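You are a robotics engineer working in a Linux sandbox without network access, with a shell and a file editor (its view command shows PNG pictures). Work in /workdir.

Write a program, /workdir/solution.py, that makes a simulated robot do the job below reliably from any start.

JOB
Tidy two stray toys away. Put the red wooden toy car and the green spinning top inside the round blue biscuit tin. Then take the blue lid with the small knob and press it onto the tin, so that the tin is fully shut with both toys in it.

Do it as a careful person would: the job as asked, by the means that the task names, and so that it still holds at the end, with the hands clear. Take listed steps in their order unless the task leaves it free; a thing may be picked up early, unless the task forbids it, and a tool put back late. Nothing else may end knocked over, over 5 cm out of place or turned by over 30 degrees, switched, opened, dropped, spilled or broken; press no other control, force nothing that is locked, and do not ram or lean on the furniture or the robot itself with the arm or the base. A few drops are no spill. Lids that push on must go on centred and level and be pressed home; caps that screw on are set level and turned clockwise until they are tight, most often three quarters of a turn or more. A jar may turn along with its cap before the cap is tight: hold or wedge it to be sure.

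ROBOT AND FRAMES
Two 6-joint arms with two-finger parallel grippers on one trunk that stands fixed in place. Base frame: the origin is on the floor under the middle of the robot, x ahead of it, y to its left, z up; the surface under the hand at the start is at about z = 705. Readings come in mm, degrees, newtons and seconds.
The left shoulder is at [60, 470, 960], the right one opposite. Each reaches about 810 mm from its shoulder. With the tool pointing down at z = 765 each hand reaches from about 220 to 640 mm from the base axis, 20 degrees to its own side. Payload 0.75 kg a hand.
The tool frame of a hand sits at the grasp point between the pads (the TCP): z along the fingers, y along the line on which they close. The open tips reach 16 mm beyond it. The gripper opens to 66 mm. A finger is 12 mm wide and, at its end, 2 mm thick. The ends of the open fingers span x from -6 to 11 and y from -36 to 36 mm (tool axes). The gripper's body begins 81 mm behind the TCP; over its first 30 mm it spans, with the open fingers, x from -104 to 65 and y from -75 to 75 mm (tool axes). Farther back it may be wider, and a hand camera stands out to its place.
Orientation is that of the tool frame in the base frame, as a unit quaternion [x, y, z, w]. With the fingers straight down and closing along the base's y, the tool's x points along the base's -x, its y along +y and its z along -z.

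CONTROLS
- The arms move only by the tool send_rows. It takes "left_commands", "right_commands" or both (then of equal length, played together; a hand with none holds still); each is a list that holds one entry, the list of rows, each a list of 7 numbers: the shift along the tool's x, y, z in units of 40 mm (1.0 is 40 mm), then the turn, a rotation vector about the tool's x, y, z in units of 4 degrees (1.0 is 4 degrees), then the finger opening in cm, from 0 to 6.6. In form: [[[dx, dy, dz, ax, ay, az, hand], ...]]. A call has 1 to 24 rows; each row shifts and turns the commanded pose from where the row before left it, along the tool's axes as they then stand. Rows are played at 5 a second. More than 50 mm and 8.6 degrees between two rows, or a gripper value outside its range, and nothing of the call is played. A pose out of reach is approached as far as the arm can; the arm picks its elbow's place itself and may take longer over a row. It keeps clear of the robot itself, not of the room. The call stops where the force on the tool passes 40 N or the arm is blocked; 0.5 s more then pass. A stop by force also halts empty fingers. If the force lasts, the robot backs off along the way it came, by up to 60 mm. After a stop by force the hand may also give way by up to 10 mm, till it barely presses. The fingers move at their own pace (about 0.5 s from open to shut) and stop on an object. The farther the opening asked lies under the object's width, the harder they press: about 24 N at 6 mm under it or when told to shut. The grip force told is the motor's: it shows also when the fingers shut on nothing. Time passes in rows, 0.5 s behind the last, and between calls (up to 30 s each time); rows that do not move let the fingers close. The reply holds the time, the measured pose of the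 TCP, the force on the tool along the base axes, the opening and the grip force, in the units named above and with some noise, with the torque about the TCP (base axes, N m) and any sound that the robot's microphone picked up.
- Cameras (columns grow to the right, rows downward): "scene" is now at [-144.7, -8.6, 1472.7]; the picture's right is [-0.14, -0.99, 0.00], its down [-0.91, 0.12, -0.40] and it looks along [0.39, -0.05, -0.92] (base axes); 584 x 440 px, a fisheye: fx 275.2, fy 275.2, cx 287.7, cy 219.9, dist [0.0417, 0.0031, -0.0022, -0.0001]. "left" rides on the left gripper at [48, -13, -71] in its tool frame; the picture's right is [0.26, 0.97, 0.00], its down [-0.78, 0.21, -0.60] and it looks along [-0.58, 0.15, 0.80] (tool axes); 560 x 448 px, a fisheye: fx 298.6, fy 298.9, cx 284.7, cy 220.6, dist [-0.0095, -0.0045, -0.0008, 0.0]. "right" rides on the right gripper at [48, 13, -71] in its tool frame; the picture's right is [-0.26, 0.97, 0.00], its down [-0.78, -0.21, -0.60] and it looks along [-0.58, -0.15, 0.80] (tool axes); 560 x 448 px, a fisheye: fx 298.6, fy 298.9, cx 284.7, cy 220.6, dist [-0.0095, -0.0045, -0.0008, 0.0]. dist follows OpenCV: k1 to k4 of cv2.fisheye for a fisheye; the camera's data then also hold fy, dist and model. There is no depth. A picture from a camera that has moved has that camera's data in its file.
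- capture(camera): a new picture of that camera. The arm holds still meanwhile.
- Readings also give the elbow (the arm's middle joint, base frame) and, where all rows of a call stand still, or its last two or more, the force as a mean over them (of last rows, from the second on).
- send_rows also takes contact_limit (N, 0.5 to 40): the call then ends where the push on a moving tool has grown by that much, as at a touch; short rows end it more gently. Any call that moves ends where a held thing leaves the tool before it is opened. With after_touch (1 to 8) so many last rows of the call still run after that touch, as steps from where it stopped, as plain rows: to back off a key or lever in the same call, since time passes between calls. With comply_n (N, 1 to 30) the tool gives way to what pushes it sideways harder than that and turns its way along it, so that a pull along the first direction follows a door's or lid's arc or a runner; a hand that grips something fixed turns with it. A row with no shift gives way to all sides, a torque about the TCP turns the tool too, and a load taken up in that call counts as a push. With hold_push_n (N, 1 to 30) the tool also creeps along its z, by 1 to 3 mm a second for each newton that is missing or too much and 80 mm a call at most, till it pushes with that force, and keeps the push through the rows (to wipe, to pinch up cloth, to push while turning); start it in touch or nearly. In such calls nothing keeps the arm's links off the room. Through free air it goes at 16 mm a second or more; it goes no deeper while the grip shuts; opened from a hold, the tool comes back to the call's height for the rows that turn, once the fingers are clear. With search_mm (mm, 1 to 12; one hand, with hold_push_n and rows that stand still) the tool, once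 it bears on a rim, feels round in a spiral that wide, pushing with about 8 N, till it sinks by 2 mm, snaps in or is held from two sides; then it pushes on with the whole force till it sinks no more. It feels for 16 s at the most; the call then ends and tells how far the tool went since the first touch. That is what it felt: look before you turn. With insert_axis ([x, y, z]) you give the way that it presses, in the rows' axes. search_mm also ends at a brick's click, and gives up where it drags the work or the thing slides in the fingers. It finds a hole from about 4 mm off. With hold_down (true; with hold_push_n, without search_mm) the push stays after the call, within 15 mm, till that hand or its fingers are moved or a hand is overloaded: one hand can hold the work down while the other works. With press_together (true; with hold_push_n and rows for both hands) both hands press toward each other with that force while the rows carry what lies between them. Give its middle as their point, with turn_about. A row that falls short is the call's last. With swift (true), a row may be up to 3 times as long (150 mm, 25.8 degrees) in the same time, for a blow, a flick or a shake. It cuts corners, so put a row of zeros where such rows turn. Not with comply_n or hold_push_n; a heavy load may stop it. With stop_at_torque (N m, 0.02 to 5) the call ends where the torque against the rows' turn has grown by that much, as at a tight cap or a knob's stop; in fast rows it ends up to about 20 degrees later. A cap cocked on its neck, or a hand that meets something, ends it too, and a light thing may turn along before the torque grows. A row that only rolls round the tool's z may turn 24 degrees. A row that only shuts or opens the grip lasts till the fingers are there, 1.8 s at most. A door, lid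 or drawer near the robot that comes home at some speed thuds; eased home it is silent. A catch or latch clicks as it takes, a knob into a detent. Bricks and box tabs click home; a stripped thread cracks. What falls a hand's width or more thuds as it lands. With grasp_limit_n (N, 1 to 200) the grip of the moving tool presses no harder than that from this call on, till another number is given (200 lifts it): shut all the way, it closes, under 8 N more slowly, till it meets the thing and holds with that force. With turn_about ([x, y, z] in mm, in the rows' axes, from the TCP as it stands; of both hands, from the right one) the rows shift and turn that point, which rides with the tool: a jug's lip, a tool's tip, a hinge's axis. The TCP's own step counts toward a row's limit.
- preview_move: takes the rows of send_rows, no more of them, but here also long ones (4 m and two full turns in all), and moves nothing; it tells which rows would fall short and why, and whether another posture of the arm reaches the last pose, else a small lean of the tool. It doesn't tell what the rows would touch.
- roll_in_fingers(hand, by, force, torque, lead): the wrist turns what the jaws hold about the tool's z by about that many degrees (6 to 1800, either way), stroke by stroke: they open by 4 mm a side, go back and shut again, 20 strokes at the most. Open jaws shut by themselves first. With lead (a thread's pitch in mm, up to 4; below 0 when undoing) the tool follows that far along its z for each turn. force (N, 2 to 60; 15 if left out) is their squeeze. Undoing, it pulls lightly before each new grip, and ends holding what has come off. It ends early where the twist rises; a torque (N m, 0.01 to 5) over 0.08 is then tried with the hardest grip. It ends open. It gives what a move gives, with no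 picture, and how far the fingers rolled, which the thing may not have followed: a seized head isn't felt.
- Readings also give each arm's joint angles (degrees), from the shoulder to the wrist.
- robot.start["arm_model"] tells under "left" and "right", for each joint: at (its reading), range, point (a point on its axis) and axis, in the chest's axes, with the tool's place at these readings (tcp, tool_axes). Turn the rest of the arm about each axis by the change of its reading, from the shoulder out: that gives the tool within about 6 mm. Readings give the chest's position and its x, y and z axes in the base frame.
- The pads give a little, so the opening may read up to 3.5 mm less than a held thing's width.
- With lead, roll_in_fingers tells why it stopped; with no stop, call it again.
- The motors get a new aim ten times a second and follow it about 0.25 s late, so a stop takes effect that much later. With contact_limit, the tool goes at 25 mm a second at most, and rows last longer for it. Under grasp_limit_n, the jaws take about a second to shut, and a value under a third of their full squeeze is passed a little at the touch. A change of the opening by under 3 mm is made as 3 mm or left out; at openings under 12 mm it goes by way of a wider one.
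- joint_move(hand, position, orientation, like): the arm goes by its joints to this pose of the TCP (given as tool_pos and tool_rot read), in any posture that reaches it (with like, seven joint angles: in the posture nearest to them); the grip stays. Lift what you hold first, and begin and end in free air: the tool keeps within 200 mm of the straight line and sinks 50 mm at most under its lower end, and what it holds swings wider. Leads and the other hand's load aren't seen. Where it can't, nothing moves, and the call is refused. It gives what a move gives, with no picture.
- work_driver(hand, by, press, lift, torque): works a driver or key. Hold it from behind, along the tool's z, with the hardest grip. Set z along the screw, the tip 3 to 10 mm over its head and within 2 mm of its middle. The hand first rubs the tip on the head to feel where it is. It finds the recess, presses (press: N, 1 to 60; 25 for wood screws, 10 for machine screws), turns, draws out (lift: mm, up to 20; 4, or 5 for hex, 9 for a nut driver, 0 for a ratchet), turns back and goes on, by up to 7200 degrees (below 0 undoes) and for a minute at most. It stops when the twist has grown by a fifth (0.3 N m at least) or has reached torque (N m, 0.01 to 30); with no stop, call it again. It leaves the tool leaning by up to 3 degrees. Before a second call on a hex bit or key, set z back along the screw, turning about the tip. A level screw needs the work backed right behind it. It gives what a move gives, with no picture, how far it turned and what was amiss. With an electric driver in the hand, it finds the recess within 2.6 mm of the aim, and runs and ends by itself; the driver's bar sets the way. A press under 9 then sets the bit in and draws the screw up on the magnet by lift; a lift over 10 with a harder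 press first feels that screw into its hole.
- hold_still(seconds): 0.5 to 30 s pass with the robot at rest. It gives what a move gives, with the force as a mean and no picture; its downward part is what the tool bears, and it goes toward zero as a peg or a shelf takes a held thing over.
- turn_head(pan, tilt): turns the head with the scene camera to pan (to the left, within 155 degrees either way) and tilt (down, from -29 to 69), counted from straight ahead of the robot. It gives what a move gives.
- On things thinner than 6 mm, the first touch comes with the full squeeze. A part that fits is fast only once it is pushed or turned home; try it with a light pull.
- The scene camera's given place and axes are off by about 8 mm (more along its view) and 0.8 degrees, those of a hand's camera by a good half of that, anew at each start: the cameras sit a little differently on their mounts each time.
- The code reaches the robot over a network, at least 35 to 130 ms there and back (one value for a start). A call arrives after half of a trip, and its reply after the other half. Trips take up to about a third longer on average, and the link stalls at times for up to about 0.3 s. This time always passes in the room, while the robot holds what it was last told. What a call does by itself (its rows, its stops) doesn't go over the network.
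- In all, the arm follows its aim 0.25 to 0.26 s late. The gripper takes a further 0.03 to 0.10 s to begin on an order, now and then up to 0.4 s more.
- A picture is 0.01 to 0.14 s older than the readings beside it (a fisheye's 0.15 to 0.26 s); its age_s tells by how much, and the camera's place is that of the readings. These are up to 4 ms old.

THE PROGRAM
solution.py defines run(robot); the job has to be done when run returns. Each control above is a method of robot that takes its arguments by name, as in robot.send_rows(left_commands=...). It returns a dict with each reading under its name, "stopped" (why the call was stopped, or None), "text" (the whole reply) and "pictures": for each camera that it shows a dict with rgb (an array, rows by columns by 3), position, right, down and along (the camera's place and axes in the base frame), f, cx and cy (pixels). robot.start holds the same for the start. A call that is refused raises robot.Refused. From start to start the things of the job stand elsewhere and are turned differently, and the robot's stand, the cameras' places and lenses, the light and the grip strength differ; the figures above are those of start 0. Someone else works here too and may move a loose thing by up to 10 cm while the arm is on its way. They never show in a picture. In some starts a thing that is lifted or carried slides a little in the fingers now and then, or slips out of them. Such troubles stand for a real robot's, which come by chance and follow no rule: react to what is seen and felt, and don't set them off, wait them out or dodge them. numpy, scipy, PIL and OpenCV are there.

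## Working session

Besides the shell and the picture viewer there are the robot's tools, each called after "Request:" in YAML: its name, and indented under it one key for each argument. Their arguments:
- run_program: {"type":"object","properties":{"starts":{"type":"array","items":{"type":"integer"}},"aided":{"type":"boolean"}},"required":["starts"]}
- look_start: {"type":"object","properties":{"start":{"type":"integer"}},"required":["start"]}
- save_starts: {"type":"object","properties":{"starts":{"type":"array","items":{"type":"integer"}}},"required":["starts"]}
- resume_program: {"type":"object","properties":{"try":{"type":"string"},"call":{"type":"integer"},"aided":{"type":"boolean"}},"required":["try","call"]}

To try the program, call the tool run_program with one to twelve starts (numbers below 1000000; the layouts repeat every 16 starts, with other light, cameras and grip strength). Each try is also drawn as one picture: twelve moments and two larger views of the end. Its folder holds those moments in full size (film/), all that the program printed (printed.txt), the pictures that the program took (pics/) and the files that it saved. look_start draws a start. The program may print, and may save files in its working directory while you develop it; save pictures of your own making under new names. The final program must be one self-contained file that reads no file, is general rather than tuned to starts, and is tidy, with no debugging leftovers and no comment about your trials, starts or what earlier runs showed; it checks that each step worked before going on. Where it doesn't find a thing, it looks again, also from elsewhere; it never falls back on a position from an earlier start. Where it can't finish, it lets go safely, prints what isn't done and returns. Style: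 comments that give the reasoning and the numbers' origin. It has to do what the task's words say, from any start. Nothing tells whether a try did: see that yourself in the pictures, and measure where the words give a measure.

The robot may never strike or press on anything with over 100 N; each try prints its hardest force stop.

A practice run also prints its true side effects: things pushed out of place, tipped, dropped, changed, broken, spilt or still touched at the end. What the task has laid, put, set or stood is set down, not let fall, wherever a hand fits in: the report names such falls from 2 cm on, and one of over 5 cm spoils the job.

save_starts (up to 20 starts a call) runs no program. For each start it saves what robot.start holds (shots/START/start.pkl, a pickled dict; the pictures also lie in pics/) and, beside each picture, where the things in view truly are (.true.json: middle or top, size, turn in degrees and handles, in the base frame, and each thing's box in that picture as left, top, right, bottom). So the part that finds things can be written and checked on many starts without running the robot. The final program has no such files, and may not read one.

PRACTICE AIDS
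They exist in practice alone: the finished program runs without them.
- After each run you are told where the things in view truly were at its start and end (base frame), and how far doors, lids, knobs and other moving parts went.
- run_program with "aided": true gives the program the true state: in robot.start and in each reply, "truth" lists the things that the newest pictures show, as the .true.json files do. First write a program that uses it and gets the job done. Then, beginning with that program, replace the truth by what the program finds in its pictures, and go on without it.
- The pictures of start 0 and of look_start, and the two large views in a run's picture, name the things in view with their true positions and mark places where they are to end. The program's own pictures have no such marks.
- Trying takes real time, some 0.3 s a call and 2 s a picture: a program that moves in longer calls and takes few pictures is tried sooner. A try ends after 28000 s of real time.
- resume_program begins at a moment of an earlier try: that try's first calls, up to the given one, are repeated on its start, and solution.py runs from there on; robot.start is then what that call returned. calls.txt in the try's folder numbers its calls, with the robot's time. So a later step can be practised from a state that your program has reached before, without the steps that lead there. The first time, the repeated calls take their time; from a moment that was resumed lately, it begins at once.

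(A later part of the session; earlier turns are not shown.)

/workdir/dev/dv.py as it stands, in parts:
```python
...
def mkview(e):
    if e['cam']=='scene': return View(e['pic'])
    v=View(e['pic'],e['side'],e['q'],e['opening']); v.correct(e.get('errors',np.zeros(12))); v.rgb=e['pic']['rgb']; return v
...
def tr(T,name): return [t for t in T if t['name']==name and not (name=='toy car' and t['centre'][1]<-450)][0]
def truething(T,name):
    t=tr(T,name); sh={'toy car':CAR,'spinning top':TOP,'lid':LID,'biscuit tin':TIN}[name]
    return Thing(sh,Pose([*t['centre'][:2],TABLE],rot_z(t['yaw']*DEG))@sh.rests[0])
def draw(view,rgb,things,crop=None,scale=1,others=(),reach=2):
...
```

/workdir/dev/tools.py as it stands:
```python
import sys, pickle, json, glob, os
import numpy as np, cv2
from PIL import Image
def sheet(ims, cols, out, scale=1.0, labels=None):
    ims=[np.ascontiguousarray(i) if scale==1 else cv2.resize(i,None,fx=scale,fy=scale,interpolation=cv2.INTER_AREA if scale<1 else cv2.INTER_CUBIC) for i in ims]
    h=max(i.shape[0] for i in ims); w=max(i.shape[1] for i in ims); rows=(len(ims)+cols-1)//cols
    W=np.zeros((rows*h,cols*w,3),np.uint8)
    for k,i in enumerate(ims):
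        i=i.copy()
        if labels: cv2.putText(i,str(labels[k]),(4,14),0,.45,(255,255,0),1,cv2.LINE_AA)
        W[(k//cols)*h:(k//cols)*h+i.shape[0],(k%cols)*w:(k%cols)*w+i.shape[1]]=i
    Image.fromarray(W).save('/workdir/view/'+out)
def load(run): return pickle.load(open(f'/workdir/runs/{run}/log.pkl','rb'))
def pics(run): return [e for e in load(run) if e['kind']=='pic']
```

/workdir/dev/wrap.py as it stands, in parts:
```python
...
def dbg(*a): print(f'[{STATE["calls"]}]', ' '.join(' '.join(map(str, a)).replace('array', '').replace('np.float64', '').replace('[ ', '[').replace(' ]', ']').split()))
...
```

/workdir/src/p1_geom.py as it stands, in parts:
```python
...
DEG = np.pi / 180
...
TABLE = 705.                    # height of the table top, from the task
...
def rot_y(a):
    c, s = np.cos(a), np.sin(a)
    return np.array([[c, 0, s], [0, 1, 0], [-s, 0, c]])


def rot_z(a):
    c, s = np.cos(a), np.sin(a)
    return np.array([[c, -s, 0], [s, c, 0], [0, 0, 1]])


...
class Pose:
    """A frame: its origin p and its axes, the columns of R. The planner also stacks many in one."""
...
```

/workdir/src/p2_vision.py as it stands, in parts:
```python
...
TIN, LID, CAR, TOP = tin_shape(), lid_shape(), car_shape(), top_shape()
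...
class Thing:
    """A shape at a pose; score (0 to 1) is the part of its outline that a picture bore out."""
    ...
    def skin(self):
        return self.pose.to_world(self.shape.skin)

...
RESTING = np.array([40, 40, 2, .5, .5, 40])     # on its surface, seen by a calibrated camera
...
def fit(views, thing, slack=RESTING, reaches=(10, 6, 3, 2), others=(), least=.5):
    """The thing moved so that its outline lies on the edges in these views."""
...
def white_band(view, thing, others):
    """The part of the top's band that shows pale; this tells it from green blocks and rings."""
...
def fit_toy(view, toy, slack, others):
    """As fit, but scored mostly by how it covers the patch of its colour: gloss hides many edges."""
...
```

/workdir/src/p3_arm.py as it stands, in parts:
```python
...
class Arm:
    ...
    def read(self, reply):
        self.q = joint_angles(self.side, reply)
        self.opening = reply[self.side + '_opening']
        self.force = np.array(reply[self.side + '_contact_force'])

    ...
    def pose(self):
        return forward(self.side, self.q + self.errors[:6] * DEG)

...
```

```bash
cd /workdir/dev; cat > t_sum.py <<'E'
import sys,re,glob,pickle,numpy as np
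for d in sorted(g for a in sys.argv[1:] for g in glob.glob(f'/workdir/runs/{a}*')):
    try: L=open(d+'/dbg.txt').read().split('\n')
    except FileNotFoundError: continue
    def sc(key,pat): return [float(m.group(1)) for l in L if key in l for m in [re.search(pat,l)] if m]
    cal=sc('calibration',r'\[([\d.]+),'); w=sc('] watch',r'\] ([\d.]+)( err|$| $)'); h=sc('] held',r'\] ([\d.]+) [\d.]+$'); ll=sc('last look',r'\(([\d.]+)\)\)$')
    ws=[np.hypot(*map(float,re.search(r'watch \[([^\]]*)\]',l).group(1).split()[:2])) for l in L if '] watch' in l]
    hs=[np.linalg.norm(list(map(float,re.search(r'held \[([^\]]*)\]',l).group(1).split()))) for l in L if '] held' in l]
    lo=sc('] locate',r'\(([\d.]+)\)\)'); nl=sum('] locate' in l for l in L)
    gr=[re.search(r'gripped (\w)\w+ ([\d.]+) \[([^\]]*)\] lean (\d+) bend (\d+)',l).groups() for l in L if '] gripped' in l]
    g=' '.join(f"{a}{float(b):.0f}/{np.linalg.norm(list(map(float,c.split()))):.0f}" for a,b,c,_,_ in gr)
    lows=sum('] low ' in l for l in L); hov=[re.search(r'TRUE \[([^\]]*)\]',l) for l in L if '] hover' in l]; hov=[' '.join(x.group(1).replace('.','').split()[:2]) for x in hov if x]
    it=[re.search(r'\(([\d.]+)\)\)$',l) for l in L if '] in tin' in l]; it=[float(x.group(1)) if x else 0 for x in it]
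    F=max(np.linalg.norm(e['r'][s+'_contact_force']) for e in pickle.load(open(d+'/log.pkl','rb')) if e['kind']=='call' for s in('left','right'))
    m=lambda x:f'{min(x):.2f}'[1:] if x and min(x)<1 else '-'
    print(d.split('/')[-1].replace('_start','/'),'cal',m(cal),'loc',nl,m(lo),'last',m(ll),'held',m(h),f'{max(hs,default=0):.0f}','watch',m(w),f'{max(ws,default=0):.0f}','in',m(it),g,'hov',hov,'low',lows,f'F{F:.0f}','again',sum('Trying' in l for l in L))
E
python t_sum.py 015; grep -A40 "locate the lid" ../runs/015_start8/dbg.txt | cut -c1-130 | tail -24
```

```text
015/0 cal .94 loc 6 .83 last .83 held .51 4 watch .58 2 in .81 l38/1 r48/1 r19/1 hov ['0 0'] low 1 F34 again 0
015/2 cal .92 loc 7 .87 last .86 held .55 5 watch .73 1 in .00 l38/1 l48/1 r19/1 hov ['0 -2'] low 1 F30 again 0
015/4 cal .95 loc 7 .89 last .91 held .64 4 watch .72 3 in .00 l37/1 r44/1 r19/1 hov ['-1 -1'] low 1 F35 again 0
015/5 cal .97 loc 7 .92 last .86 held .47 5 watch .72 1 in .77 l37/1 r48/1 r19/1 hov ['0 -2'] low 1 F34 again 0
015/7 cal .95 loc 6 .91 last .86 held .47 3 watch .76 1 in .80 l37/1 l47/2 r19/1 hov ['1 -1'] low 1 F30 again 0
015/8 cal .95 loc 6 .90 last .88 held .61 3 watch .77 1 in .00 l37/2 l49/2 r19/2 hov ['2 0'] low 2 F31 again 0
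[129] watch [-0.5 -0.5 1.3] 0.97 err [3.2 2.8]
[129] offset [2.1 0.7 97.5] kin [1.6 0.7 98.9] TRUE [3. 0. 73.] tilt 1
[134] hover [0.3 1.5 87.2] TRUE [2. 0. 63.] tilt 1
[137] held [-1.3 -0.2 -0.] [-1.2 0.9 0.] 0.66 19.0
[137] low [-0.3 1.4 82.3] [1.3 1.2] [1. 1. 16.8] TRUE [2. 1. 56.] tilt 2
[143] held [1.9 0.6 0.2] [1.6 -1.4 -0.] 0.67 19.0
[143] low [-1.9 -0.2 73.6] [0.7 0.3] [-8. -9.2 5.1] TRUE [1. 0. 48.] tilt 1
[144] press [-2. -0.5 73.3] [12.1 16.7 -0.9] False
[145] press [-1.5 0. 73.3] [4.6 6.6 0.2] False
[146] press [-1. 0.3 72.7] [10. 15.9 2.9] False
[147] press [-0.9 0.4 72.8] [7.1 11.4 3.8] False
[148] press [-0.4 1.2 72.8] [6. 9. 4.4] False
[149] !!  snap
[149] press [-0.1 1.1 71.3] [7.2 10.3 3.4] True
[150] press [-0. 1.1 71.3] [0.5 -0.3 4.4] True
[151] press [0.1 1.2 71.3] [7.9 11.2 9.6] True
[152] press [0.2 1.4 71.3] [6.8 10. 10.9] True
[153] press [0.4 1.5 71.2] [5.2 7.5 13.6] True
[154] press [0.6 1.7 71.3] [1.9 5.4 14.9] True
[155] press [0.8 2. 71.4] [4.3 7.4 16.8] True
[156] press [1.1 2.4 71.4] [3. 6. 17.6] True
[157] press [1.3 2.6 71.4] [2.6 4.6 18.8] True
[158] press [1.4 2.9 71.5] [-0.8 0. 20.2] True
[163] end [-0.4 1.2 70.6] [-0.3 0.6] 0.79 True TRUE [1. 1. 45.] tilt 0
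```

Request:
run_program:
  starts: [105,106,107,108,109,110,111,113,115,118]
  aided: true

```text
start 105: the program ran to its end; ended at 261 s after 170 calls; force stops 0; side effects: none; picture: runs/016_start105/film.png
truly, at the start (base frame, mm): toy car middle [366.0, 210.0, 736.0], turned -159.0 degrees; biscuit tin middle [375.0, -11.0, 747.0], turned 167.0 degrees; spinning top middle [553.0, 56.0, 728.0], turned 174.0 degrees; lid middle [450.0, -250.0, 722.0], turned -90.0 degrees; front wheels of the red toy car middle [332.0, 197.0, 721.0], turned to 0.0 degrees (shut 0.0, open 360.0); rear wheels of the red toy car middle [400.0, 223.0, 721.0], turned to 0.0 degrees (shut 0.0, open 360.0); green hexagon block middle [658.0, -249.0, 724.0], turned -39.0 degrees; blue cylinder block middle [658.0, -143.0, 724.0], turned -73.0 degrees; rear wheels of the blue toy car middle [410.0, -488.0, 721.0], turned to 0.0 degrees (shut 0.0, open 360.0); yellow triangle block middle [685.0, -193.0, 724.0], turned -56.0 degrees; toy car middle [410.0, -524.0, 736.0], turned -90.0 degrees; middle birch drawer middle [431.0, -228.0, 591.0], slid to 0.0 (shut 0.0, open 304.0); glockenspiel mallet middle [562.0, -420.0, 713.0], turned -90.0 degrees; red cube block middle [680.0, -90.0, 721.0], turned -90.0 degrees; blue stacking ring middle [635.0, -20.0, 714.0], turned -90.0 degrees; toy glockenspiel middle [650.0, -420.0, 718.0], turned -90.0 degrees
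truly, at the end (base frame, mm): biscuit tin middle [374.0, -12.0, 747.0], turned 167.0 degrees; toy car middle [410.0, -524.0, 736.0], turned -90.0 degrees; rear wheels of the blue toy car middle [410.0, -488.0, 721.0], turned to 0.0 degrees (shut 0.0, open 360.0); front wheels of the blue toy car middle [410.0, -560.0, 721.0], turned to 0.0 degrees (shut 0.0, open 360.0); glockenspiel mallet middle [562.0, -420.0, 713.0], turned -90.0 degrees; sponge middle [585.0, -635.0, 721.0]; toy glockenspiel middle [650.0, -420.0, 718.0], turned -90.0 degrees
truly, parts that move: front wheels of the red toy car turns from 0 (shut) to 360 (open) degrees: 0 at the start, -0.5 to 4.2 on the way, 3.3 at the end; rear wheels of the red toy car turns from 0 (shut) to 360 (open) degrees: 0 at the start, -0.4 to 3 on the way, 1.9 at the end; rear wheels of the blue toy car turns from 0 (shut) to 360 (open) degrees: 0 at the start, 0 to 0 on the way, 0 at the end; middle birch drawer slides from 0 (shut) to 304 (open) mm: 0 at the start, 0 to 0 on the way, 0 at the end; front wheels of the blue toy car turns from 0 (shut) to 360 (open) degrees: 0 at the start, 0 to 0 on the way, 0 at the end; left birch drawer slides from 0 (shut) to 304 (open) mm: 0 at the start, 0 to 0 on the way, 0 at the end; shape sorter lid turns from 0 (shut) to 115 (open) degrees: -0 at the start, -0 to -0 on the way, -0 at the end
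[161] !!  snap
[166] end [-1. -0.8 71.9] [-0.1 0.1] 0.72 True TRUE [0. 0. 46.] tilt 0

start 106: the program ran to its end; ended at 258 s after 166 calls; force stops 0; side effects: none; picture: runs/016_start106/film.png
truly, at the start (base frame, mm): toy car middle [367.0, 306.0, 736.0], turned -143.0 degrees; biscuit tin middle [330.0, -30.0, 747.0], turned -90.0 degrees; spinning top middle [553.0, 72.0, 728.0], turned 95.0 degrees; front wheels of the red toy car middle [338.0, 284.0, 721.0], turned to 0.0 degrees (shut 0.0, open 360.0); rear wheels of the red toy car middle [396.0, 328.0, 721.0], turned to 0.0 degrees (shut 0.0, open 360.0); lid middle [400.0, -250.0, 722.0], turned -90.0 degrees; blue stacking ring middle [585.0, -20.0, 714.0], turned -90.0 degrees
truly, at the end (base frame, mm): biscuit tin middle [330.0, -30.0, 747.0], turned -90.0 degrees; toy car middle [360.0, -524.0, 736.0], turned -90.0 degrees; rear wheels of the blue toy car middle [360.0, -488.0, 721.0], turned to 0.0 degrees (shut 0.0, open 360.0); front wheels of the blue toy car middle [360.0, -560.0, 721.0], turned to 0.0 degrees (shut 0.0, open 360.0); glockenspiel mallet middle [512.0, -420.0, 713.0], turned -90.0 degrees; toy glockenspiel middle [600.0, -420.0, 718.0], turned -90.0 degrees; sponge middle [535.0, -635.0, 721.0]; green hexagon block middle [608.0, -249.0, 724.0], turned -39.0 degrees
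truly, parts that move: front wheels of the red toy car turns from 0 (shut) to 360 (open) degrees: 0 at the start, -2.9 to 6 on the way, 4.3 at the end; rear wheels of the red toy car turns from 0 (shut) to 360 (open) degrees: 0 at the start, -17 to 2.3 on the way, -16.9 at the end; rear wheels of the blue toy car turns from 0 (shut) to 360 (open) degrees: 0 at the start, 0 to 0 on the way, 0 at the end; front wheels of the blue toy car turns from 0 (shut) to 360 (open) degrees: 0 at the start, 0 to 0 on the way, 0 at the end; middle birch drawer slides from 0 (shut) to 304 (open) mm: 0 at the start, 0 to 0 on the way, 0 at the end; left birch drawer slides from 0 (shut) to 304 (open) mm: 0 at the start, 0 to 0 on the way, 0 at the end; top grey drawer slides from 0 (shut) to 296 (open) mm: 0 at the start, 0 to 0 on the way, 0 at the end; shape sorter lid turns from 0 (shut) to 115 (open) degrees: -0 at the start, -0 to -0 on the way, -0 at the end
[152] !!  snap
[162] end [-1.1 -0. 72.2] [-0.6 0.3] 0.76 True TRUE [0. 0. 46.] tilt 0

start 107: the program ran to its end; ended at 239 s after 156 calls; force stops 0; side effects: none; picture: runs/016_start107/film.png
truly, at the start (base frame, mm): toy car middle [465.0, 205.0, 736.0], turned -112.0 degrees; biscuit tin middle [294.0, -106.0, 747.0], turned 2.0 degrees; spinning top middle [485.0, -31.0, 728.0], turned -41.0 degrees; front wheels of the red toy car middle [452.0, 171.0, 721.0], turned to -0.0 degrees (shut 0.0, open 360.0); rear wheels of the red toy car middle [478.0, 239.0, 721.0], turned to -0.0 degrees (shut 0.0, open 360.0); lid middle [400.0, -350.0, 722.0], turned -90.0 degrees; left birch drawer middle [381.0, 94.0, 591.0], slid to 0.0 (shut 0.0, open 304.0); blue stacking ring middle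 [585.0, -120.0, 714.0], turned -90.0 degrees
truly, at the end (base frame, mm): biscuit tin middle [295.0, -105.0, 747.0], turned 2.0 degrees; rear wheels of the blue toy car middle [360.0, -588.0, 721.0], turned to 0.0 degrees (shut 0.0, open 360.0); toy car middle [360.0, -624.0, 736.0], turned -90.0 degrees; front wheels of the blue toy car middle [360.0, -660.0, 721.0], turned to 0.0 degrees (shut 0.0, open 360.0); glockenspiel mallet middle [512.0, -520.0, 713.0], turned -90.0 degrees; lid middle [295.0, -106.0, 794.0], turned -53.0 degrees; toy glockenspiel middle [600.0, -520.0, 718.0], turned -90.0 degrees; green hexagon block middle [608.0, -349.0, 724.0], turned -39.0 degrees; middle birch drawer middle [381.0, -328.0, 591.0], slid to 0.0 (shut 0.0, open 304.0); yellow triangle block middle [635.0, -293.0, 724.0], turned -56.0 degrees; blue cylinder block middle [608.0, -243.0, 724.0], turned -73.0 degrees
truly, parts that move: front wheels of the red toy car turns from 0 (shut) to 360 (open) degrees: -0 at the start, -4.6 to 23.6 on the way, 23.6 at the end; rear wheels of the red toy car turns from 0 (shut) to 360 (open) degrees: -0 at the start, -15.2 to -0 on the way, -13.8 at the end; left birch drawer slides from 0 (shut) to 304 (open) mm: 0 at the start, 0 to 0 on the way, 0 at the end; top grey drawer slides from 0 (shut) to 296 (open) mm: 0 at the start, 0 to 0 on the way, 0 at the end; rear wheels of the blue toy car turns from 0 (shut) to 360 (open) degrees: 0 at the start, 0 to 0 on the way, 0 at the end; front wheels of the blue toy car turns from 0 (shut) to 360 (open) degrees: 0 at the start, 0 to 0 on the way, 0 at the end; middle birch drawer slides from 0 (shut) to 304 (open) mm: 0 at the start, 0 to 0 on the way, 0 at the end; shape sorter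 lid turns from 0 (shut) to 115 (open) degrees: -0 at the start, -0 to -0 on the way, -0 at the end
[140] !!  snap
[152] end [2.2 -0.1 72.1] [0.7 -0.3] 0.77 True TRUE [0. -1. 47.] tilt 0

start 108: the program ran to its end; ended at 311 s after 207 calls; force stops 0; side effects: none; picture: runs/016_start108/film.png
truly, at the start (base frame, mm): toy car middle [340.0, 177.0, 736.0], turned -87.0 degrees; biscuit tin middle [324.0, -66.0, 747.0], turned 83.0 degrees; spinning top middle [520.0, 42.0, 728.0], turned 41.0 degrees; lid middle [400.0, -300.0, 722.0], turned -90.0 degrees; front wheels of the red toy car middle [342.0, 141.0, 721.0], turned to 0.0 degrees (shut 0.0, open 360.0); rear wheels of the red toy car middle [338.0, 213.0, 721.0], turned to 0.0 degrees (shut 0.0, open 360.0); blue cylinder block middle [608.0, -193.0, 724.0], turned -73.0 degrees; green hexagon block middle [608.0, -299.0, 724.0], turned -39.0 degrees; yellow triangle block middle [635.0, -243.0, 724.0], turned -56.0 degrees; blue stacking ring middle [585.0, -70.0, 714.0], turned -90.0 degrees; red cube block middle [630.0, -140.0, 721.0], turned -90.0 degrees; rear wheels of the blue toy car middle [360.0, -538.0, 721.0], turned to 0.0 degrees (shut 0.0, open 360.0); middle birch drawer middle [381.0, -278.0, 591.0], slid to 0.0 (shut 0.0, open 304.0); toy car middle [360.0, -574.0, 736.0], turned -90.0 degrees; glockenspiel mallet middle [512.0, -470.0, 713.0], turned -90.0 degrees
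truly, at the end (base frame, mm): biscuit tin middle [324.0, -67.0, 747.0], turned 83.0 degrees; rear wheels of the blue toy car middle [360.0, -538.0, 721.0], turned to 0.0 degrees (shut 0.0, open 360.0); toy car middle [360.0, -574.0, 736.0], turned -90.0 degrees; front wheels of the blue toy car middle [360.0, -610.0, 721.0], turned to 0.0 degrees (shut 0.0, open 360.0); glockenspiel mallet middle [512.0, -470.0, 713.0], turned -90.0 degrees; toy glockenspiel middle [600.0, -470.0, 718.0], turned -90.0 degrees; lid middle [324.0, -67.0, 793.0], turned -59.0 degrees; green hexagon block middle [608.0, -299.0, 724.0], turned -39.0 degrees; middle birch drawer middle [381.0, -278.0, 591.0], slid to 0.0 (shut 0.0, open 304.0); sponge middle [535.0, -685.0, 721.0]
truly, parts that move: front wheels of the red toy car turns from 0 (shut) to 360 (open) degrees: 0 at the start, -3.3 to 37.2 on the way, 36.3 at the end; rear wheels of the red toy car turns from 0 (shut) to 360 (open) degrees: 0 at the start, -150 to 0 on the way, -150 at the end; rear wheels of the blue toy car turns from 0 (shut) to 360 (open) degrees: 0 at the start, 0 to 0 on the way, 0 at the end; middle birch drawer slides from 0 (shut) to 304 (open) mm: 0 at the start, 0 to 0 on the way, 0 at the end; front wheels of the blue toy car turns from 0 (shut) to 360 (open) degrees: 0 at the start, 0 to 0 on the way, 0 at the end; left birch drawer slides from 0 (shut) to 304 (open) mm: 0 at the start, 0 to 0 on the way, 0 at the end; shape sorter lid turns from 0 (shut) to 115 (open) degrees: -0 at the start, -0 to -0 on the way, -0 at the end
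[47] !! stopped in row 6 (left hand): the held thing left the tool; the commanded pose is now the measured one
Trying again: stopped in row 6 (left hand): the held thing left the tool; the commanded pose is now the measur
[196] !!  snap
[203] end [-2.1 -1.3 71.5] [-1.3 -0.] 0.78 True TRUE [0. 0. 46.] tilt 0

start 109: the program ran to its end; ended at 309 s after 189 calls; force stops 0; side effects: none; picture: runs/016_start109/film.png
truly, at the start (base frame, mm): toy car middle [357.0, 145.0, 736.0], turned 16.0 degrees; biscuit tin middle [330.0, -80.0, 747.0], turned -90.0 degrees; spinning top middle [510.0, 3.0, 728.0], turned 3.0 degrees; rear wheels of the red toy car middle [322.0, 135.0, 721.0], turned to -0.0 degrees (shut 0.0, open 360.0); front wheels of the red toy car middle [392.0, 155.0, 721.0], turned to -0.0 degrees (shut 0.0, open 360.0); lid middle [400.0, -300.0, 722.0], turned -90.0 degrees; blue stacking ring middle [585.0, -70.0, 714.0], turned -90.0 degrees; green stacking ring middle [665.0, -15.0, 714.0], turned -90.0 degrees; red cube block middle [630.0, -140.0, 721.0], turned -90.0 degrees
truly, at the end (base frame, mm): biscuit tin middle [330.0, -80.0, 747.0], turned -90.0 degrees; rear wheels of the blue toy car middle [360.0, -538.0, 721.0], turned to 0.0 degrees (shut 0.0, open 360.0); toy car middle [360.0, -574.0, 736.0], turned -90.0 degrees; front wheels of the blue toy car middle [360.0, -610.0, 721.0], turned to 0.0 degrees (shut 0.0, open 360.0); glockenspiel mallet middle [512.0, -470.0, 713.0], turned -90.0 degrees; toy glockenspiel middle [600.0, -470.0, 718.0], turned -90.0 degrees; lid middle [330.0, -80.0, 793.0], turned -60.0 degrees; green hexagon block middle [608.0, -299.0, 724.0], turned -39.0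 degrees; middle birch drawer middle [381.0, -278.0, 591.0], slid to 0.0 (shut 0.0, open 304.0); sponge middle [535.0, -685.0, 721.0]
truly, parts that move: rear wheels of the red toy car turns from 0 (shut) to 360 (open) degrees: -0 at the start, -9.3 to -0 on the way, -9 at the end; front wheels of the red toy car turns from 0 (shut) to 360 (open) degrees: -0 at the start, -8.5 to -0 on the way, -2.5 at the end; rear wheels of the blue toy car turns from 0 (shut) to 360 (open) degrees: 0 at the start, 0 to 0 on the way, 0 at the end; front wheels of the blue toy car turns from 0 (shut) to 360 (open) degrees: 0 at the start, 0 to 0 on the way, 0 at the end; middle birch drawer slides from 0 (shut) to 304 (open) mm: 0 at the start, 0 to 0 on the way, 0 at the end; left birch drawer slides from 0 (shut) to 304 (open) mm: 0 at the start, 0 to 0 on the way, 0 at the end; shape sorter lid turns from 0 (shut) to 115 (open) degrees: -0 at the start, -0 to -0 on the way, -0 at the end
Trying again: the green top is not where it was.
[177] !!  snap
[185] end [-0. 0.5 72.1] [0.1 0.2] 0.76 True TRUE [0. 0. 46.] tilt 0

start 110: the program ran to its end; ended at 101 s after 55 calls; force stops 0; side effects: none; picture: runs/016_start110/film.png
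truly, at the start (base frame, mm): toy car middle [343.0, 103.0, 736.0], turned 127.0 degrees; biscuit tin middle [330.0, -80.0, 747.0], turned -90.0 degrees; spinning top middle [518.0, 11.0, 728.0], turned 2.0 degrees; rear wheels of the red toy car middle [365.0, 74.0, 721.0], turned to 0.0 degrees (shut 0.0, open 360.0); front wheels of the red toy car middle [321.0, 132.0, 721.0], turned to 0.0 degrees (shut 0.0, open 360.0); blue stacking ring middle [585.0, -70.0, 714.0], turned -90.0 degrees; lid middle [400.0, -300.0, 722.0], turned -90.0 degrees; left birch drawer middle [381.0, 144.0, 591.0], slid to 0.0 (shut 0.0, open 304.0); green stacking ring middle [665.0, -15.0, 714.0], turned -90.0 degrees
truly, at the end (base frame, mm): toy car middle [420.0, 35.0, 736.0], turned 131.0 degrees; biscuit tin middle [330.0, -80.0, 747.0], turned -90.0 degrees; spinning top middle [518.0, 11.0, 728.0], turned 2.0 degrees; rear wheels of the blue toy car middle [360.0, -538.0, 721.0], turned to 0.0 degrees (shut 0.0, open 360.0); toy car middle [360.0, -574.0, 736.0], turned -90.0 degrees; lid middle [400.0, -300.0, 722.0], turned -90.0 degrees; front wheels of the blue toy car middle [360.0, -610.0, 721.0], turned to 0.0 degrees (shut 0.0, open 360.0); glockenspiel mallet middle [512.0, -470.0, 713.0], turned -90.0 degrees; toy glockenspiel middle [600.0, -470.0, 718.0], turned -90.0 degrees; green hexagon block middle [608.0, -299.0, 724.0], turned -39.0 degrees; sponge middle [535.0, -685.0, 721.0]; middle birch drawer middle [381.0, -278.0, 591.0], slid to 0.0 (shut 0.0, open 304.0)
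truly, parts that move: rear wheels of the red toy car turns from 0 (shut) to 360 (open) degrees: 0 at the start, -360.1 to 0 on the way, -360.1 at the end; front wheels of the red toy car turns from 0 (shut) to 360 (open) degrees: 0 at the start, -358.8 to 0 on the way, -358.8 at the end; left birch drawer slides from 0 (shut) to 304 (open) mm: 0 at the start, 0 to 0 on the way, 0 at the end; rear wheels of the blue toy car turns from 0 (shut) to 360 (open) degrees: 0 at the start, 0 to 0 on the way, 0 at the end; front wheels of the blue toy car turns from 0 (shut) to 360 (open) degrees: 0 at the start, 0 to 0 on the way, 0 at the end; middle birch drawer slides from 0 (shut) to 304 (open) mm: 0 at the start, 0 to 0 on the way, 0 at the end; shape sorter lid turns from 0 (shut) to 115 (open) degrees: -0 at the start, -0 to -0 on the way, -0 at the end
Trying again: the red car is not where it was.
Not done: the red car is not in the tin, the green top is not in the tin, the tin is not shut (no hand can tak

start 111: the program ran to its end; ended at 319 s after 200 calls; force stops 1, the hardest at 43 N; side effects: none; picture: runs/016_start111/film.png
truly, at the start (base frame, mm): toy car middle [317.0, 154.0, 736.0], turned 147.0 degrees; biscuit tin middle [327.0, -69.0, 747.0], turned 84.0 degrees; spinning top middle [501.0, -60.0, 728.0], turned -158.0 degrees; rear wheels of the red toy car middle [347.0, 134.0, 721.0], turned to 0.0 degrees (shut 0.0, open 360.0); front wheels of the red toy car middle [287.0, 174.0, 721.0], turned to 0.0 degrees (shut 0.0, open 360.0); lid middle [400.0, -300.0, 722.0], turned -90.0 degrees; green hexagon block middle [608.0, -299.0, 724.0], turned -39.0 degrees; blue cylinder block middle [608.0, -193.0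, 724.0], turned -73.0 degrees; yellow triangle block middle [635.0, -243.0, 724.0], turned -56.0 degrees; rear wheels of the blue toy car middle [360.0, -538.0, 721.0], turned to 0.0 degrees (shut 0.0, open 360.0); glockenspiel mallet middle [512.0, -470.0, 713.0], turned -90.0 degrees; toy car middle [360.0, -574.0, 736.0], turned -90.0 degrees; blue stacking ring middle [585.0, -70.0, 714.0], turned -90.0 degrees; toy glockenspiel middle [600.0, -470.0, 718.0], turned -90.0 degrees
truly, at the end (base frame, mm): biscuit tin middle [324.0, -76.0, 747.0], turned 85.0 degrees; rear wheels of the blue toy car middle [360.0, -538.0, 721.0], turned to 0.0 degrees (shut 0.0, open 360.0); toy car middle [360.0, -574.0, 736.0], turned -90.0 degrees; front wheels of the blue toy car middle [360.0, -610.0, 721.0], turned to 0.0 degrees (shut 0.0, open 360.0); glockenspiel mallet middle [512.0, -470.0, 713.0], turned -90.0 degrees; toy glockenspiel middle [600.0, -470.0, 718.0], turned -90.0 degrees; lid middle [324.0, -76.0, 793.0], turned -61.0 degrees; green hexagon block middle [608.0, -299.0, 724.0], turned -39.0 degrees; middle birch drawer middle [381.0, -278.0, 591.0], slid to 0.0 (shut 0.0, open 304.0); sponge middle [535.0, -685.0, 721.0]
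truly, parts that move: rear wheels of the red toy car turns from 0 (shut) to 360 (open) degrees: 0 at the start, -11.3 to 0 on the way, -5.5 at the end; front wheels of the red toy car turns from 0 (shut) to 360 (open) degrees: 0 at the start, -1.3 to 24.1 on the way, 24.1 at the end; rear wheels of the blue toy car turns from 0 (shut) to 360 (open) degrees: 0 at the start, 0 to 0 on the way, 0 at the end; front wheels of the blue toy car turns from 0 (shut) to 360 (open) degrees: 0 at the start, 0 to 0 on the way, 0 at the end; middle birch drawer slides from 0 (shut) to 304 (open) mm: 0 at the start, 0 to 0 on the way, 0 at the end; left birch drawer slides from 0 (shut) to 304 (open) mm: 0 at the start, 0 to 0 on the way, 0 at the end; shape sorter lid turns from 0 (shut) to 115 (open) degrees: -0 at the start, -0 to -0 on the way, -0 at the end
[97] !! stopped in row 2 (right hand): the force on the tool passed its limit at 43 N (the readings are from a
Trying again: stopped in row 2 (right hand): the force on the tool passed its limit at 43 N (the readings are 
[189] !!  snap
[196] end [0.1 -0.6 71.9] [0.2 -1.2] 0.77 True TRUE [0. 0. 46.] tilt 0

start 113: the program ran to its end; ended at 281 s after 151 calls; force stops 0; side effects: none; picture: runs/016_start113/film.png
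truly, at the start (base frame, mm): toy car middle [438.0, 84.0, 736.0], turned 165.0 degrees; biscuit tin middle [330.0, -80.0, 747.0], turned -90.0 degrees; spinning top middle [483.0, -77.0, 728.0], turned 167.0 degrees; front wheels of the red toy car middle [403.0, 93.0, 721.0], turned to -0.0 degrees (shut 0.0, open 360.0); rear wheels of the red toy car middle [473.0, 75.0, 721.0], turned to -0.0 degrees (shut 0.0, open 360.0); lid middle [400.0, -300.0, 722.0], turned -90.0 degrees; blue stacking ring middle [585.0, -70.0, 714.0], turned -90.0 degrees; green hexagon block middle [608.0, -299.0, 724.0], turned -39.0 degrees; rear wheels of the blue toy car middle [360.0, -538.0, 721.0], turned to 0.0 degrees (shut 0.0, open 360.0); glockenspiel mallet middle [512.0, -470.0, 713.0], turned -90.0 degrees; toy car middle [360.0, -574.0, 736.0], turned -90.0 degrees; yellow triangle block middle [635.0, -243.0, 724.0], turned -56.0 degrees; blue cylinder block middle [608.0, -193.0, 724.0], turned -73.0 degrees; toy glockenspiel middle [600.0, -470.0, 718.0], turned -90.0 degrees; green stacking ring middle [665.0, -15.0, 714.0], turned -90.0 degrees; red cube block middle [630.0, -140.0, 721.0], turned -90.0 degrees
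truly, at the end (base frame, mm): toy car middle [317.0, -60.0, 740.0], turned 26.0 degrees; biscuit tin middle [330.0, -80.0, 747.0], turned -90.0 degrees; spinning top middle [538.0, -36.0, 727.0], turned 104.0 degrees; rear wheels of the blue toy car middle [360.0, -538.0, 721.0], turned to 0.0 degrees (shut 0.0, open 360.0); toy car middle [360.0, -574.0, 736.0], turned -90.0 degrees; lid middle [400.0, -300.0, 722.0], turned -90.0 degrees; front wheels of the blue toy car middle [360.0, -610.0, 721.0], turned to 0.0 degrees (shut 0.0, open 360.0); glockenspiel mallet middle [512.0, -470.0, 713.0], turned -90.0 degrees; toy glockenspiel middle [600.0, -470.0, 718.0], turned -90.0 degrees; green hexagon block middle [608.0, -299.0, 724.0], turned -39.0 degrees; sponge middle [535.0, -685.0, 721.0]; middle birch drawer middle [381.0, -278.0, 591.0], slid to 0.0 (shut 0.0, open 304.0); rear wheels of the red toy car middle [285.0, -76.0, 725.0], turned to 397.8 degrees (shut 0.0, open 360.0)
truly, parts that move: front wheels of the red toy car turns from 0 (shut) to 360 (open) degrees: -0 at the start, -0 to 395.2 on the way, 394.6 at the end; rear wheels of the red toy car turns from 0 (shut) to 360 (open) degrees: -0 at the start, -0 to 400.8 on the way, 397.8 at the end; rear wheels of the blue toy car turns from 0 (shut) to 360 (open) degrees: 0 at the start, 0 to 0 on the way, 0 at the end; front wheels of the blue toy car turns from 0 (shut) to 360 (open) degrees: 0 at the start, 0 to 0 on the way, 0 at the end; shape sorter lid turns from 0 (shut) to 115 (open) degrees: -0 at the start, -0 to -0 on the way, -0 at the end; middle birch drawer slides from 0 (shut) to 304 (open) mm: 0 at the start, 0 to 0 on the way, 0 at the end; left birch drawer slides from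 0 (shut) to 304 (open) mm: 0 at the start, 0 to 0 on the way, 0 at the end; music box crank turns from 0 (shut) to 360 (open) degrees: -0 at the start, -0 to -0 on the way, -0 at the end
Trying again: the red car is not where it was.
[104] !! stopped in row 5 (right hand): the held thing left the tool; the commanded pose is now the measured o
Trying again: stopped in row 5 (right hand): the held thing left the tool; the commanded pose is now the measu
Not done: the green top is not in the tin, the tin is not shut (the green top was not found).

start 115: the program ran to its end; ended at 1038 s after 564 calls; force stops 0; side effects: none; picture: runs/016_start115/film.png
truly, at the start (base frame, mm): toy car middle [455.0, 175.0, 736.0], turned -8.0 degrees; biscuit tin middle [330.0, -130.0, 747.0], turned -90.0 degrees; spinning top middle [520.0, -12.0, 728.0], turned 119.0 degrees; rear wheels of the red toy car middle [419.0, 180.0, 721.0], turned to 0.0 degrees (shut 0.0, open 360.0); front wheels of the red toy car middle [491.0, 170.0, 721.0], turned to 0.0 degrees (shut 0.0, open 360.0); lid middle [400.0, -350.0, 722.0], turned -90.0 degrees; blue cylinder block middle [608.0, -243.0, 724.0], turned -73.0 degrees; blue stacking ring middle [585.0, -120.0, 714.0], turned -90.0 degrees; green hexagon block middle [608.0, -349.0, 724.0], turned -39.0 degrees; red cube block middle [630.0, -190.0, 721.0], turned -90.0 degrees; yellow triangle block middle [635.0, -293.0, 724.0], turned -56.0 degrees; green stacking ring middle [665.0, -65.0, 714.0], turned -90.0 degrees
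truly, at the end (base frame, mm): toy car middle [455.0, 175.0, 736.0], turned -8.0 degrees; biscuit tin middle [330.0, -130.0, 747.0], turned -90.0 degrees; spinning top middle [520.0, -12.0, 728.0], turned 119.0 degrees; lid middle [400.0, -350.0, 722.0], turned -90.0 degrees; rear wheels of the blue toy car middle [360.0, -588.0, 721.0], turned to 0.0 degrees (shut 0.0, open 360.0); toy car middle [360.0, -624.0, 736.0], turned -90.0 degrees; front wheels of the blue toy car middle [360.0, -660.0, 721.0], turned to 0.0 degrees (shut 0.0, open 360.0); glockenspiel mallet middle [512.0, -520.0, 713.0], turned -90.0 degrees; rear wheels of the red toy car middle [419.0, 180.0, 721.0], turned to 0.0 degrees (shut 0.0, open 360.0); toy glockenspiel middle [600.0, -520.0, 718.0], turned -90.0 degrees; green hexagon block middle [608.0, -349.0, 724.0], turned -39.0 degrees; middle birch drawer middle [381.0, -328.0, 591.0], slid to 0.0 (shut 0.0, open 304.0); front wheels of the red toy car middle [491.0, 170.0, 721.0], turned to 0.0 degrees (shut 0.0, open 360.0); yellow triangle block middle [635.0, -293.0, 724.0], turned -56.0 degrees; blue cylinder block middle [608.0, -243.0, 724.0], turned -73.0 degrees
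truly, parts that move: rear wheels of the red toy car turns from 0 (shut) to 360 (open) degrees: 0 at the start, 0 to 0 on the way, 0 at the end; front wheels of the red toy car turns from 0 (shut) to 360 (open) degrees: 0 at the start, 0 to 0 on the way, 0 at the end; rear wheels of the blue toy car turns from 0 (shut) to 360 (open) degrees: 0 at the start, 0 to 0 on the way, 0 at the end; front wheels of the blue toy car turns from 0 (shut) to 360 (open) degrees: 0 at the start, 0 to 0 on the way, 0 at the end; middle birch drawer slides from 0 (shut) to 304 (open) mm: 0 at the start, 0 to 0 on the way, 0 at the end; top grey drawer slides from 0 (shut) to 296 (open) mm: 0 at the start, 0 to 0 on the way, 0 at the end; shape sorter lid turns from 0 (shut) to 115 (open) degrees: -0 at the start, -0 to -0 on the way, -0 at the end; left birch drawer slides from 0 (shut) to 304 (open) mm: 0 at the start, 0 to 0 on the way, 0 at the end
Trying again: the views of the tin and the lid disagree.
Trying again: the views of the tin and the lid disagree.
Trying again: the views of the tin and the lid disagree.
Trying again: the views of the tin and the lid disagree.
Trying again: the views of the tin and the lid disagree.
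Trying again: the views of the tin and the lid disagree.
Trying again: the views of the tin and the lid disagree.
Trying again: the views of the tin and the lid disagree.
Trying again: the views of the tin and the lid disagree.
Trying again: the views of the tin and the lid disagree.
Trying again: the views of the tin and the lid disagree.
Trying again: the views of the tin and the lid disagree.
Trying again: the views of the tin and the lid disagree.
Trying again: the views of the tin and the lid disagree.
Trying again: the views of the tin and the lid disagree.
Trying again: the views of the tin and the lid disagree.
Trying again: the views of the tin and the lid disagree.
Trying again: the views of the tin and the lid disagree.
Trying again: the views of the tin and the lid disagree.
Trying again: the views of the tin and the lid disagree.
Not done: the red car is not in the tin, the green top is not in the tin, the tin is not shut (too many setbac

start 118: the program ran to its end; ended at 349 s after 232 calls; force stops 0; side effects: none; picture: runs/016_start118/film.png
truly, at the start (base frame, mm): toy car middle [345.0, 43.0, 736.0], turned -33.0 degrees; biscuit tin middle [330.0, -130.0, 747.0], turned -90.0 degrees; spinning top middle [500.0, -80.0, 728.0], turned -74.0 degrees; front wheels of the red toy car middle [375.0, 23.0, 721.0], turned to -0.0 degrees (shut 0.0, open 360.0); rear wheels of the red toy car middle [315.0, 63.0, 721.0], turned to -0.0 degrees (shut 0.0, open 360.0); lid middle [400.0, -350.0, 722.0], turned -90.0 degrees; blue stacking ring middle [585.0, -120.0, 714.0], turned -90.0 degrees; green stacking ring middle [665.0, -65.0, 714.0], turned -90.0 degrees; rear wheels of the blue toy car middle [360.0, -588.0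, 721.0], turned to 0.0 degrees (shut 0.0, open 360.0); green hexagon block middle [608.0, -349.0, 724.0], turned -39.0 degrees; toy car middle [360.0, -624.0, 736.0], turned -90.0 degrees; blue cylinder block middle [608.0, -243.0, 724.0], turned -73.0 degrees; yellow triangle block middle [635.0, -293.0, 724.0], turned -56.0 degrees; glockenspiel mallet middle [512.0, -520.0, 713.0], turned -90.0 degrees; red cube block middle [630.0, -190.0, 721.0], turned -90.0 degrees
truly, at the end (base frame, mm): biscuit tin middle [330.0, -129.0, 747.0], turned -90.0 degrees; rear wheels of the blue toy car middle [360.0, -588.0, 721.0], turned to 0.0 degrees (shut 0.0, open 360.0); toy car middle [360.0, -624.0, 736.0], turned -90.0 degrees; front wheels of the blue toy car middle [360.0, -660.0, 721.0], turned to 0.0 degrees (shut 0.0, open 360.0); lid middle [330.0, -129.0, 793.0], turned -58.0 degrees; glockenspiel mallet middle [512.0, -520.0, 713.0], turned -90.0 degrees; toy glockenspiel middle [600.0, -520.0, 718.0], turned -90.0 degrees; green hexagon block middle [608.0, -349.0, 724.0], turned -39.0 degrees; middle birch drawer middle [381.0, -328.0, 591.0], slid to 0.0 (shut 0.0, open 304.0); yellow triangle block middle [635.0, -293.0, 724.0], turned -56.0 degrees; blue cylinder block middle [608.0, -243.0, 724.0], turned -73.0 degrees
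truly, parts that move: front wheels of the red toy car turns from 0 (shut) to 360 (open) degrees: -0 at the start, -0 to 4.6 on the way, 4.6 at the end; rear wheels of the red toy car turns from 0 (shut) to 360 (open) degrees: -0 at the start, -6.7 to 4.2 on the way, -3 at the end; rear wheels of the blue toy car turns from 0 (shut) to 360 (open) degrees: 0 at the start, 0 to 0 on the way, 0 at the end; front wheels of the blue toy car turns from 0 (shut) to 360 (open) degrees: 0 at the start, 0 to 0 on the way, 0 at the end; middle birch drawer slides from 0 (shut) to 304 (open) mm: 0 at the start, 0 to 0 on the way, 0 at the end; top grey drawer slides from 0 (shut) to 296 (open) mm: 0 at the start, 0 to 0 on the way, 0 at the end; shape sorter lid turns from 0 (shut) to 115 (open) degrees: -0 at the start, -0 to -0 on the way, -0 at the end; left birch drawer slides from 0 (shut) to 304 (open) mm: 0 at the start, 0 to 0 on the way, 0 at the end
Trying again: the lid would not go on.
[221] !!  snap
[228] end [0.4 0.1 71.6] [0.3 -0.6] 0.75 True TRUE [0. 0. 46.] tilt 0
```

```bash
cd /workdir/dev; python t_sum.py 016 | cut -c1-200; cd ../runs; head -12 016_start115/dbg.txt | cut -c1-120; grep calibration 016_start115/dbg.txt | head -6; echo; sed -n '/locate the green/,$p' 016_start113/dbg.txt | cut -c1-130 | head -34
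```

```text
016/105 cal .81 loc 6 .90 last .86 held .58 2 watch .82 1 in .85 l37/2 l47/2 r19/1 hov ['2 1'] low 2 F29 again 0
016/106 cal .80 loc 6 .87 last .88 held .62 4 watch .83 2 in .00 l37/1 l48/1 r19/1 hov ['0 -1'] low 1 F30 again 0
016/107 cal .95 loc 6 .88 last .86 held .60 12 watch .56 2 in .76 l37/2 r49/1 r19/0 hov ['2 -1'] low 2 F32 again 0
016/108 cal .93 loc 8 .86 last .88 held .61 8 watch .80 2 in .85 l38/2 l38/3 l49/3 r19/1 hov ['3 0'] low 5 F32 again 1
016/109 cal .93 loc 10 .81 last .88 held .50 5 watch .76 1 in .83 l37/2 l43/1 r19/1 hov ['1 -1'] low 1 F35 again 1
016/110 cal .90 loc 4 .95 last .97 held - 0 watch - 0 in -  hov [] low 0 F28 again 1
016/111 cal .93 loc 8 .86 last .83 held .62 5 watch .69 1 in .86 l38/1 r49/1 r49/1 r19/1 hov ['2 -2'] low 1 F36 again 1
016/113 cal .96 loc 22 .86 last .87 held .73 2 watch .82 1 in .91 l37/2 r49/2 hov [] low 0 F35 again 2
016/115 cal .21 loc 0 - last - held - 0 watch - 0 in -  hov [] low 0 F29 again 20
016/118 cal .78 loc 7 .85 last .89 held .59 5 watch .71 2 in .00 r37/4 r49/2 r19/1 r20/2 hov ['3 1', '0 -1'] low 7 F31 again 1
[6] scene the tin (([325.6, -126.9, 764.4]), (0.88)) err [-4.4 3.1]
[6] scene the lid (([397.9, -351.4, 726.1]), (1.0)) err [-2.1 -1.4]
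[6] scene the red car (([461.9, 180.1, 741.9]), (0.89)) err [6.9 5.1]
[6] scene the green top None
[30] calibration [0.59, 0.68, 0.87]
Trying again: the views of the tin and the lid disagree.
[34] scene the tin (([324.9, -126.7, 765.4]), (0.88)) err [-5.1 3.3]
[34] scene the lid (([398.4, -351.8, 725.3]), (1.0)) err [-1.6 -1.8]
[34] scene the red car (([467.2, 182. , 734.6]), (0.9)) err [12.2 7.]
[34] scene the green top None
[58] calibration [0.6, 0.89, 0.94]
Trying again: the views of the tin and the lid disagree.
[30] calibration [0.59, 0.68, 0.87]
[58] calibration [0.6, 0.89, 0.94]
[86] calibration [0.61, 0.89, 0.96]
[114] calibration [0.64, 0.89, 0.92]
[142] calibration [0.63, 0.82, 0.96]
[170] calibration [0.59, 0.87, 0.93]

[95] locate the green top [498.8 -86.6 730.3] (([484. , -69.6, 724.5]), (0.86)) err [1. 7.4]
[98] last look 5 (([0.6, -0.4, 1.7]), 0, (0.87))
[102] gripped right 48.6 [0.4 0.7 1.7] lean 9 bend 39
[104] !! stopped in row 5 (right hand): the held thing left the tool; the commanded pose is now the measured one 
Trying again: stopped in row 5 (right hand): the held thing left the tool; the commanded pose is now the measured one.
[110] locate the tin [330.7 -74.8 746.7] (([330.9, -75.1, 746.5]), (0.96)) err [0.9 4.9]
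[110] in tin the red car [-14.3 23.3 25.] (([-13.8, 19.8, 36.6]), (0.91))
[112] locate the green top [485. -68.9 699.3] None
[117] locate the green top [485. -68.9 699.3] None
[119] locate the green top [485. -68.9 699.3] None
[121] locate the green top [485. -68.9 699.3] None
[123] locate the green top [520. 0. 705.] None
[125] locate the green top [520. -220. 705.] None
[127] locate the green top [340. 0. 705.] None
[129] locate the green top [340. -220. 705.] None
[133] locate the green top [520. 220. 705.] None
[139] locate the green top [340. 220. 705.] None
[141] locate the green top [520. -440. 705.] None
[143] locate the green top [340. -440. 705.] None
[147] locate the green top [520. 440. 705.] None
[149] locate the green top [340. 440. 705.] None
Not done: the green top is not in the tin, the tin is not shut (the green top was not found).
```

```bash
cd /workdir/dev; cat > /tmp/t.py <<'E'
import sys; sys.path.insert(0,'/workdir/dev')
from dv import *
ims=[];L=[]
for e in pics('016_start113'):
    if e['call'] in (95,112,117,119,121,123,125,133):
        v=mkview(e); th=truething(e['truth'],'spinning top'); th.pose.p+=(1,7,0)
        f=fit_toy(v,th,RESTING,()); 
        L.append(f"{e['call']} {f.score:.2f} wb{white_band(v,f,()):.2f}"); ims.append(draw(v,v.rgb,[f],(f.middle,70),3))
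        if e['call'] in (112,): ims.append(cv2.resize(v.rgb,(420,336))); L.append(''); print(tr(e['truth'],'spinning top'))
sheet(ims,5,'a.png',.8,L)
E
python /tmp/t.py
```

```text
{'name': 'spinning top', 'centre': [538.0, -36.0, 727.0], 'size': [68.0, 50.0, 45.0], 'yaw': 104.0, 'tilt': 164, 'foot_top_z': [697.0, 758.0]}
```

View /workdir/view/a.png

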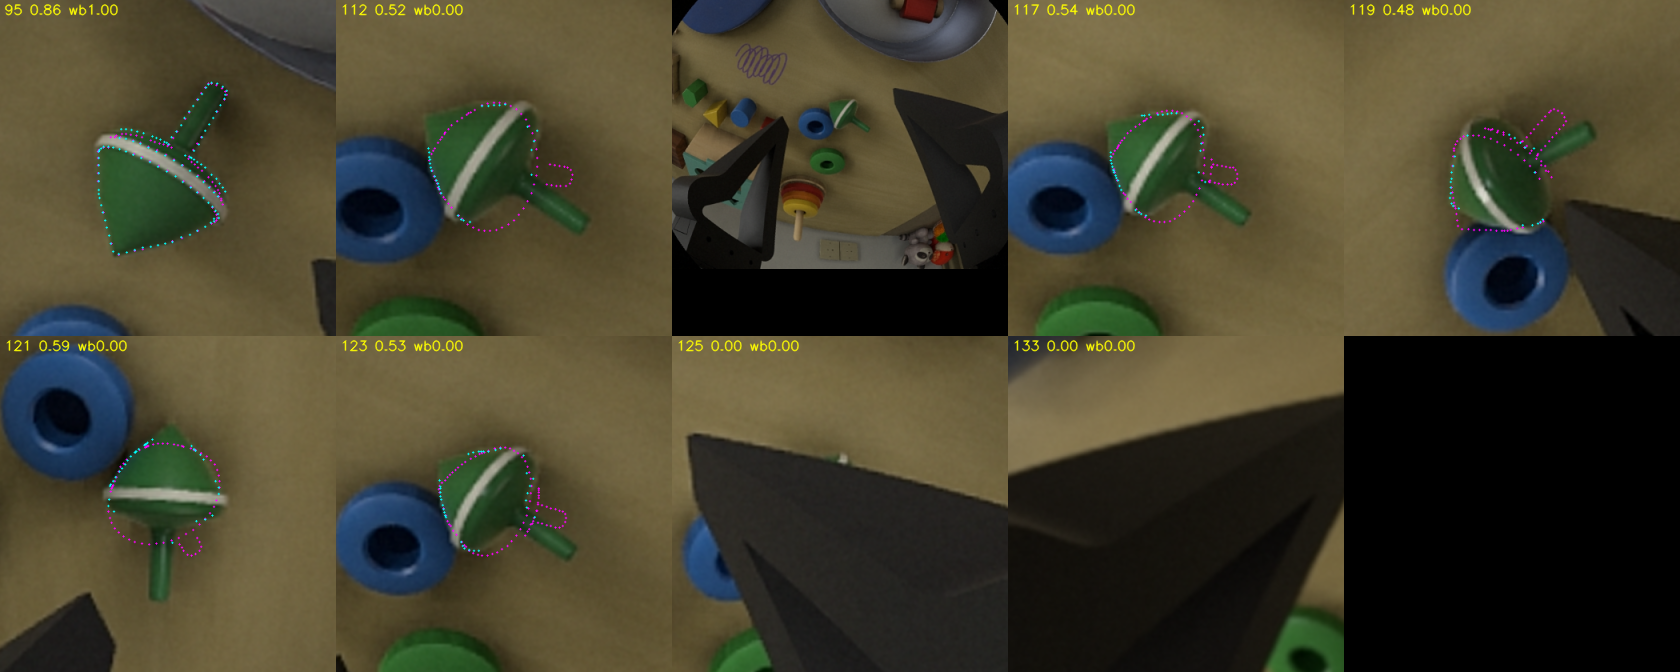

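```bash
cd /workdir/dev; cat > /tmp/t.py <<'E'
import sys; sys.path.insert(0,'/workdir/dev')
from dv import *
V=[mkview(e) for e in pics('016_start113') if e['call'] in (112,117,119,121,123)]
best=None
for yaw in range(0,360,30):
  for tilt in (-105,-120):
    f=fit(V,Thing(TOP,Pose((539,-32,TABLE+22),rot_z(yaw*DEG)@rot_y(tilt*DEG))),np.array([40,40,5,30,30,40]),(12,12,8,6,4,3,2,2))
    if best is None or f.score>best.score: best=f
print(best.score,best.p,best.pose.R[:,2]*100,np.arcsin(best.pose.R[2,2])/DEG, 'lowest',best.skin[:,2].min())
for t in np.arange(0,60,5): print(t, round(-(TOP.skin@rot_y(-(90+t)*DEG).T)[:,2].min(),1), [round(-((TOP.skin-(0,0,c))@rot_y(-(90+t)*DEG).T)[:,2].min(),1) for c in (3,5,7)], end='; ')
sheet([draw(v,v.rgb,[best],(best.middle,50),3) for v in V],5,'a.png')
E
python /tmp/t.py
```

```text
0.897133220910624 [538.9 -32.1 725.5] [  8.4 -85.5 -51.1] -30.747631048425202 lowest 703.6739610007753
0 24.8 [np.float64(24.8), np.float64(24.8), np.float64(24.8)]; 5 24.7 [np.float64(24.5), np.float64(24.3), np.float64(24.1)]; 10 24.5 [np.float64(23.9), np.float64(23.6), np.float64(23.2)]; 15 24.0 [np.float64(23.2), np.float64(22.7), np.float64(22.2)]; 20 23.3 [np.float64(22.3), np.float64(21.6), np.float64(20.9)]; 25 22.7 [np.float64(21.4), np.float64(20.6), np.float64(19.7)]; 30 21.9 [np.float64(20.4), np.float64(19.4), np.float64(18.4)]; 35 21.5 [np.float64(19.8), np.float64(18.6), np.float64(17.5)]; 40 21.7 [np.float64(19.8), np.float64(18.5), np.float64(17.2)]; 45 22.1 [np.float64(20.0), np.float64(18.6), np.float64(17.2)]; 50 24.0 [np.float64(21.7), np.float64(20.1), np.float64(18.6)]; 55 25.6 [np.float64(23.2), np.float64(21.5), np.float64(19.9)]; 
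```

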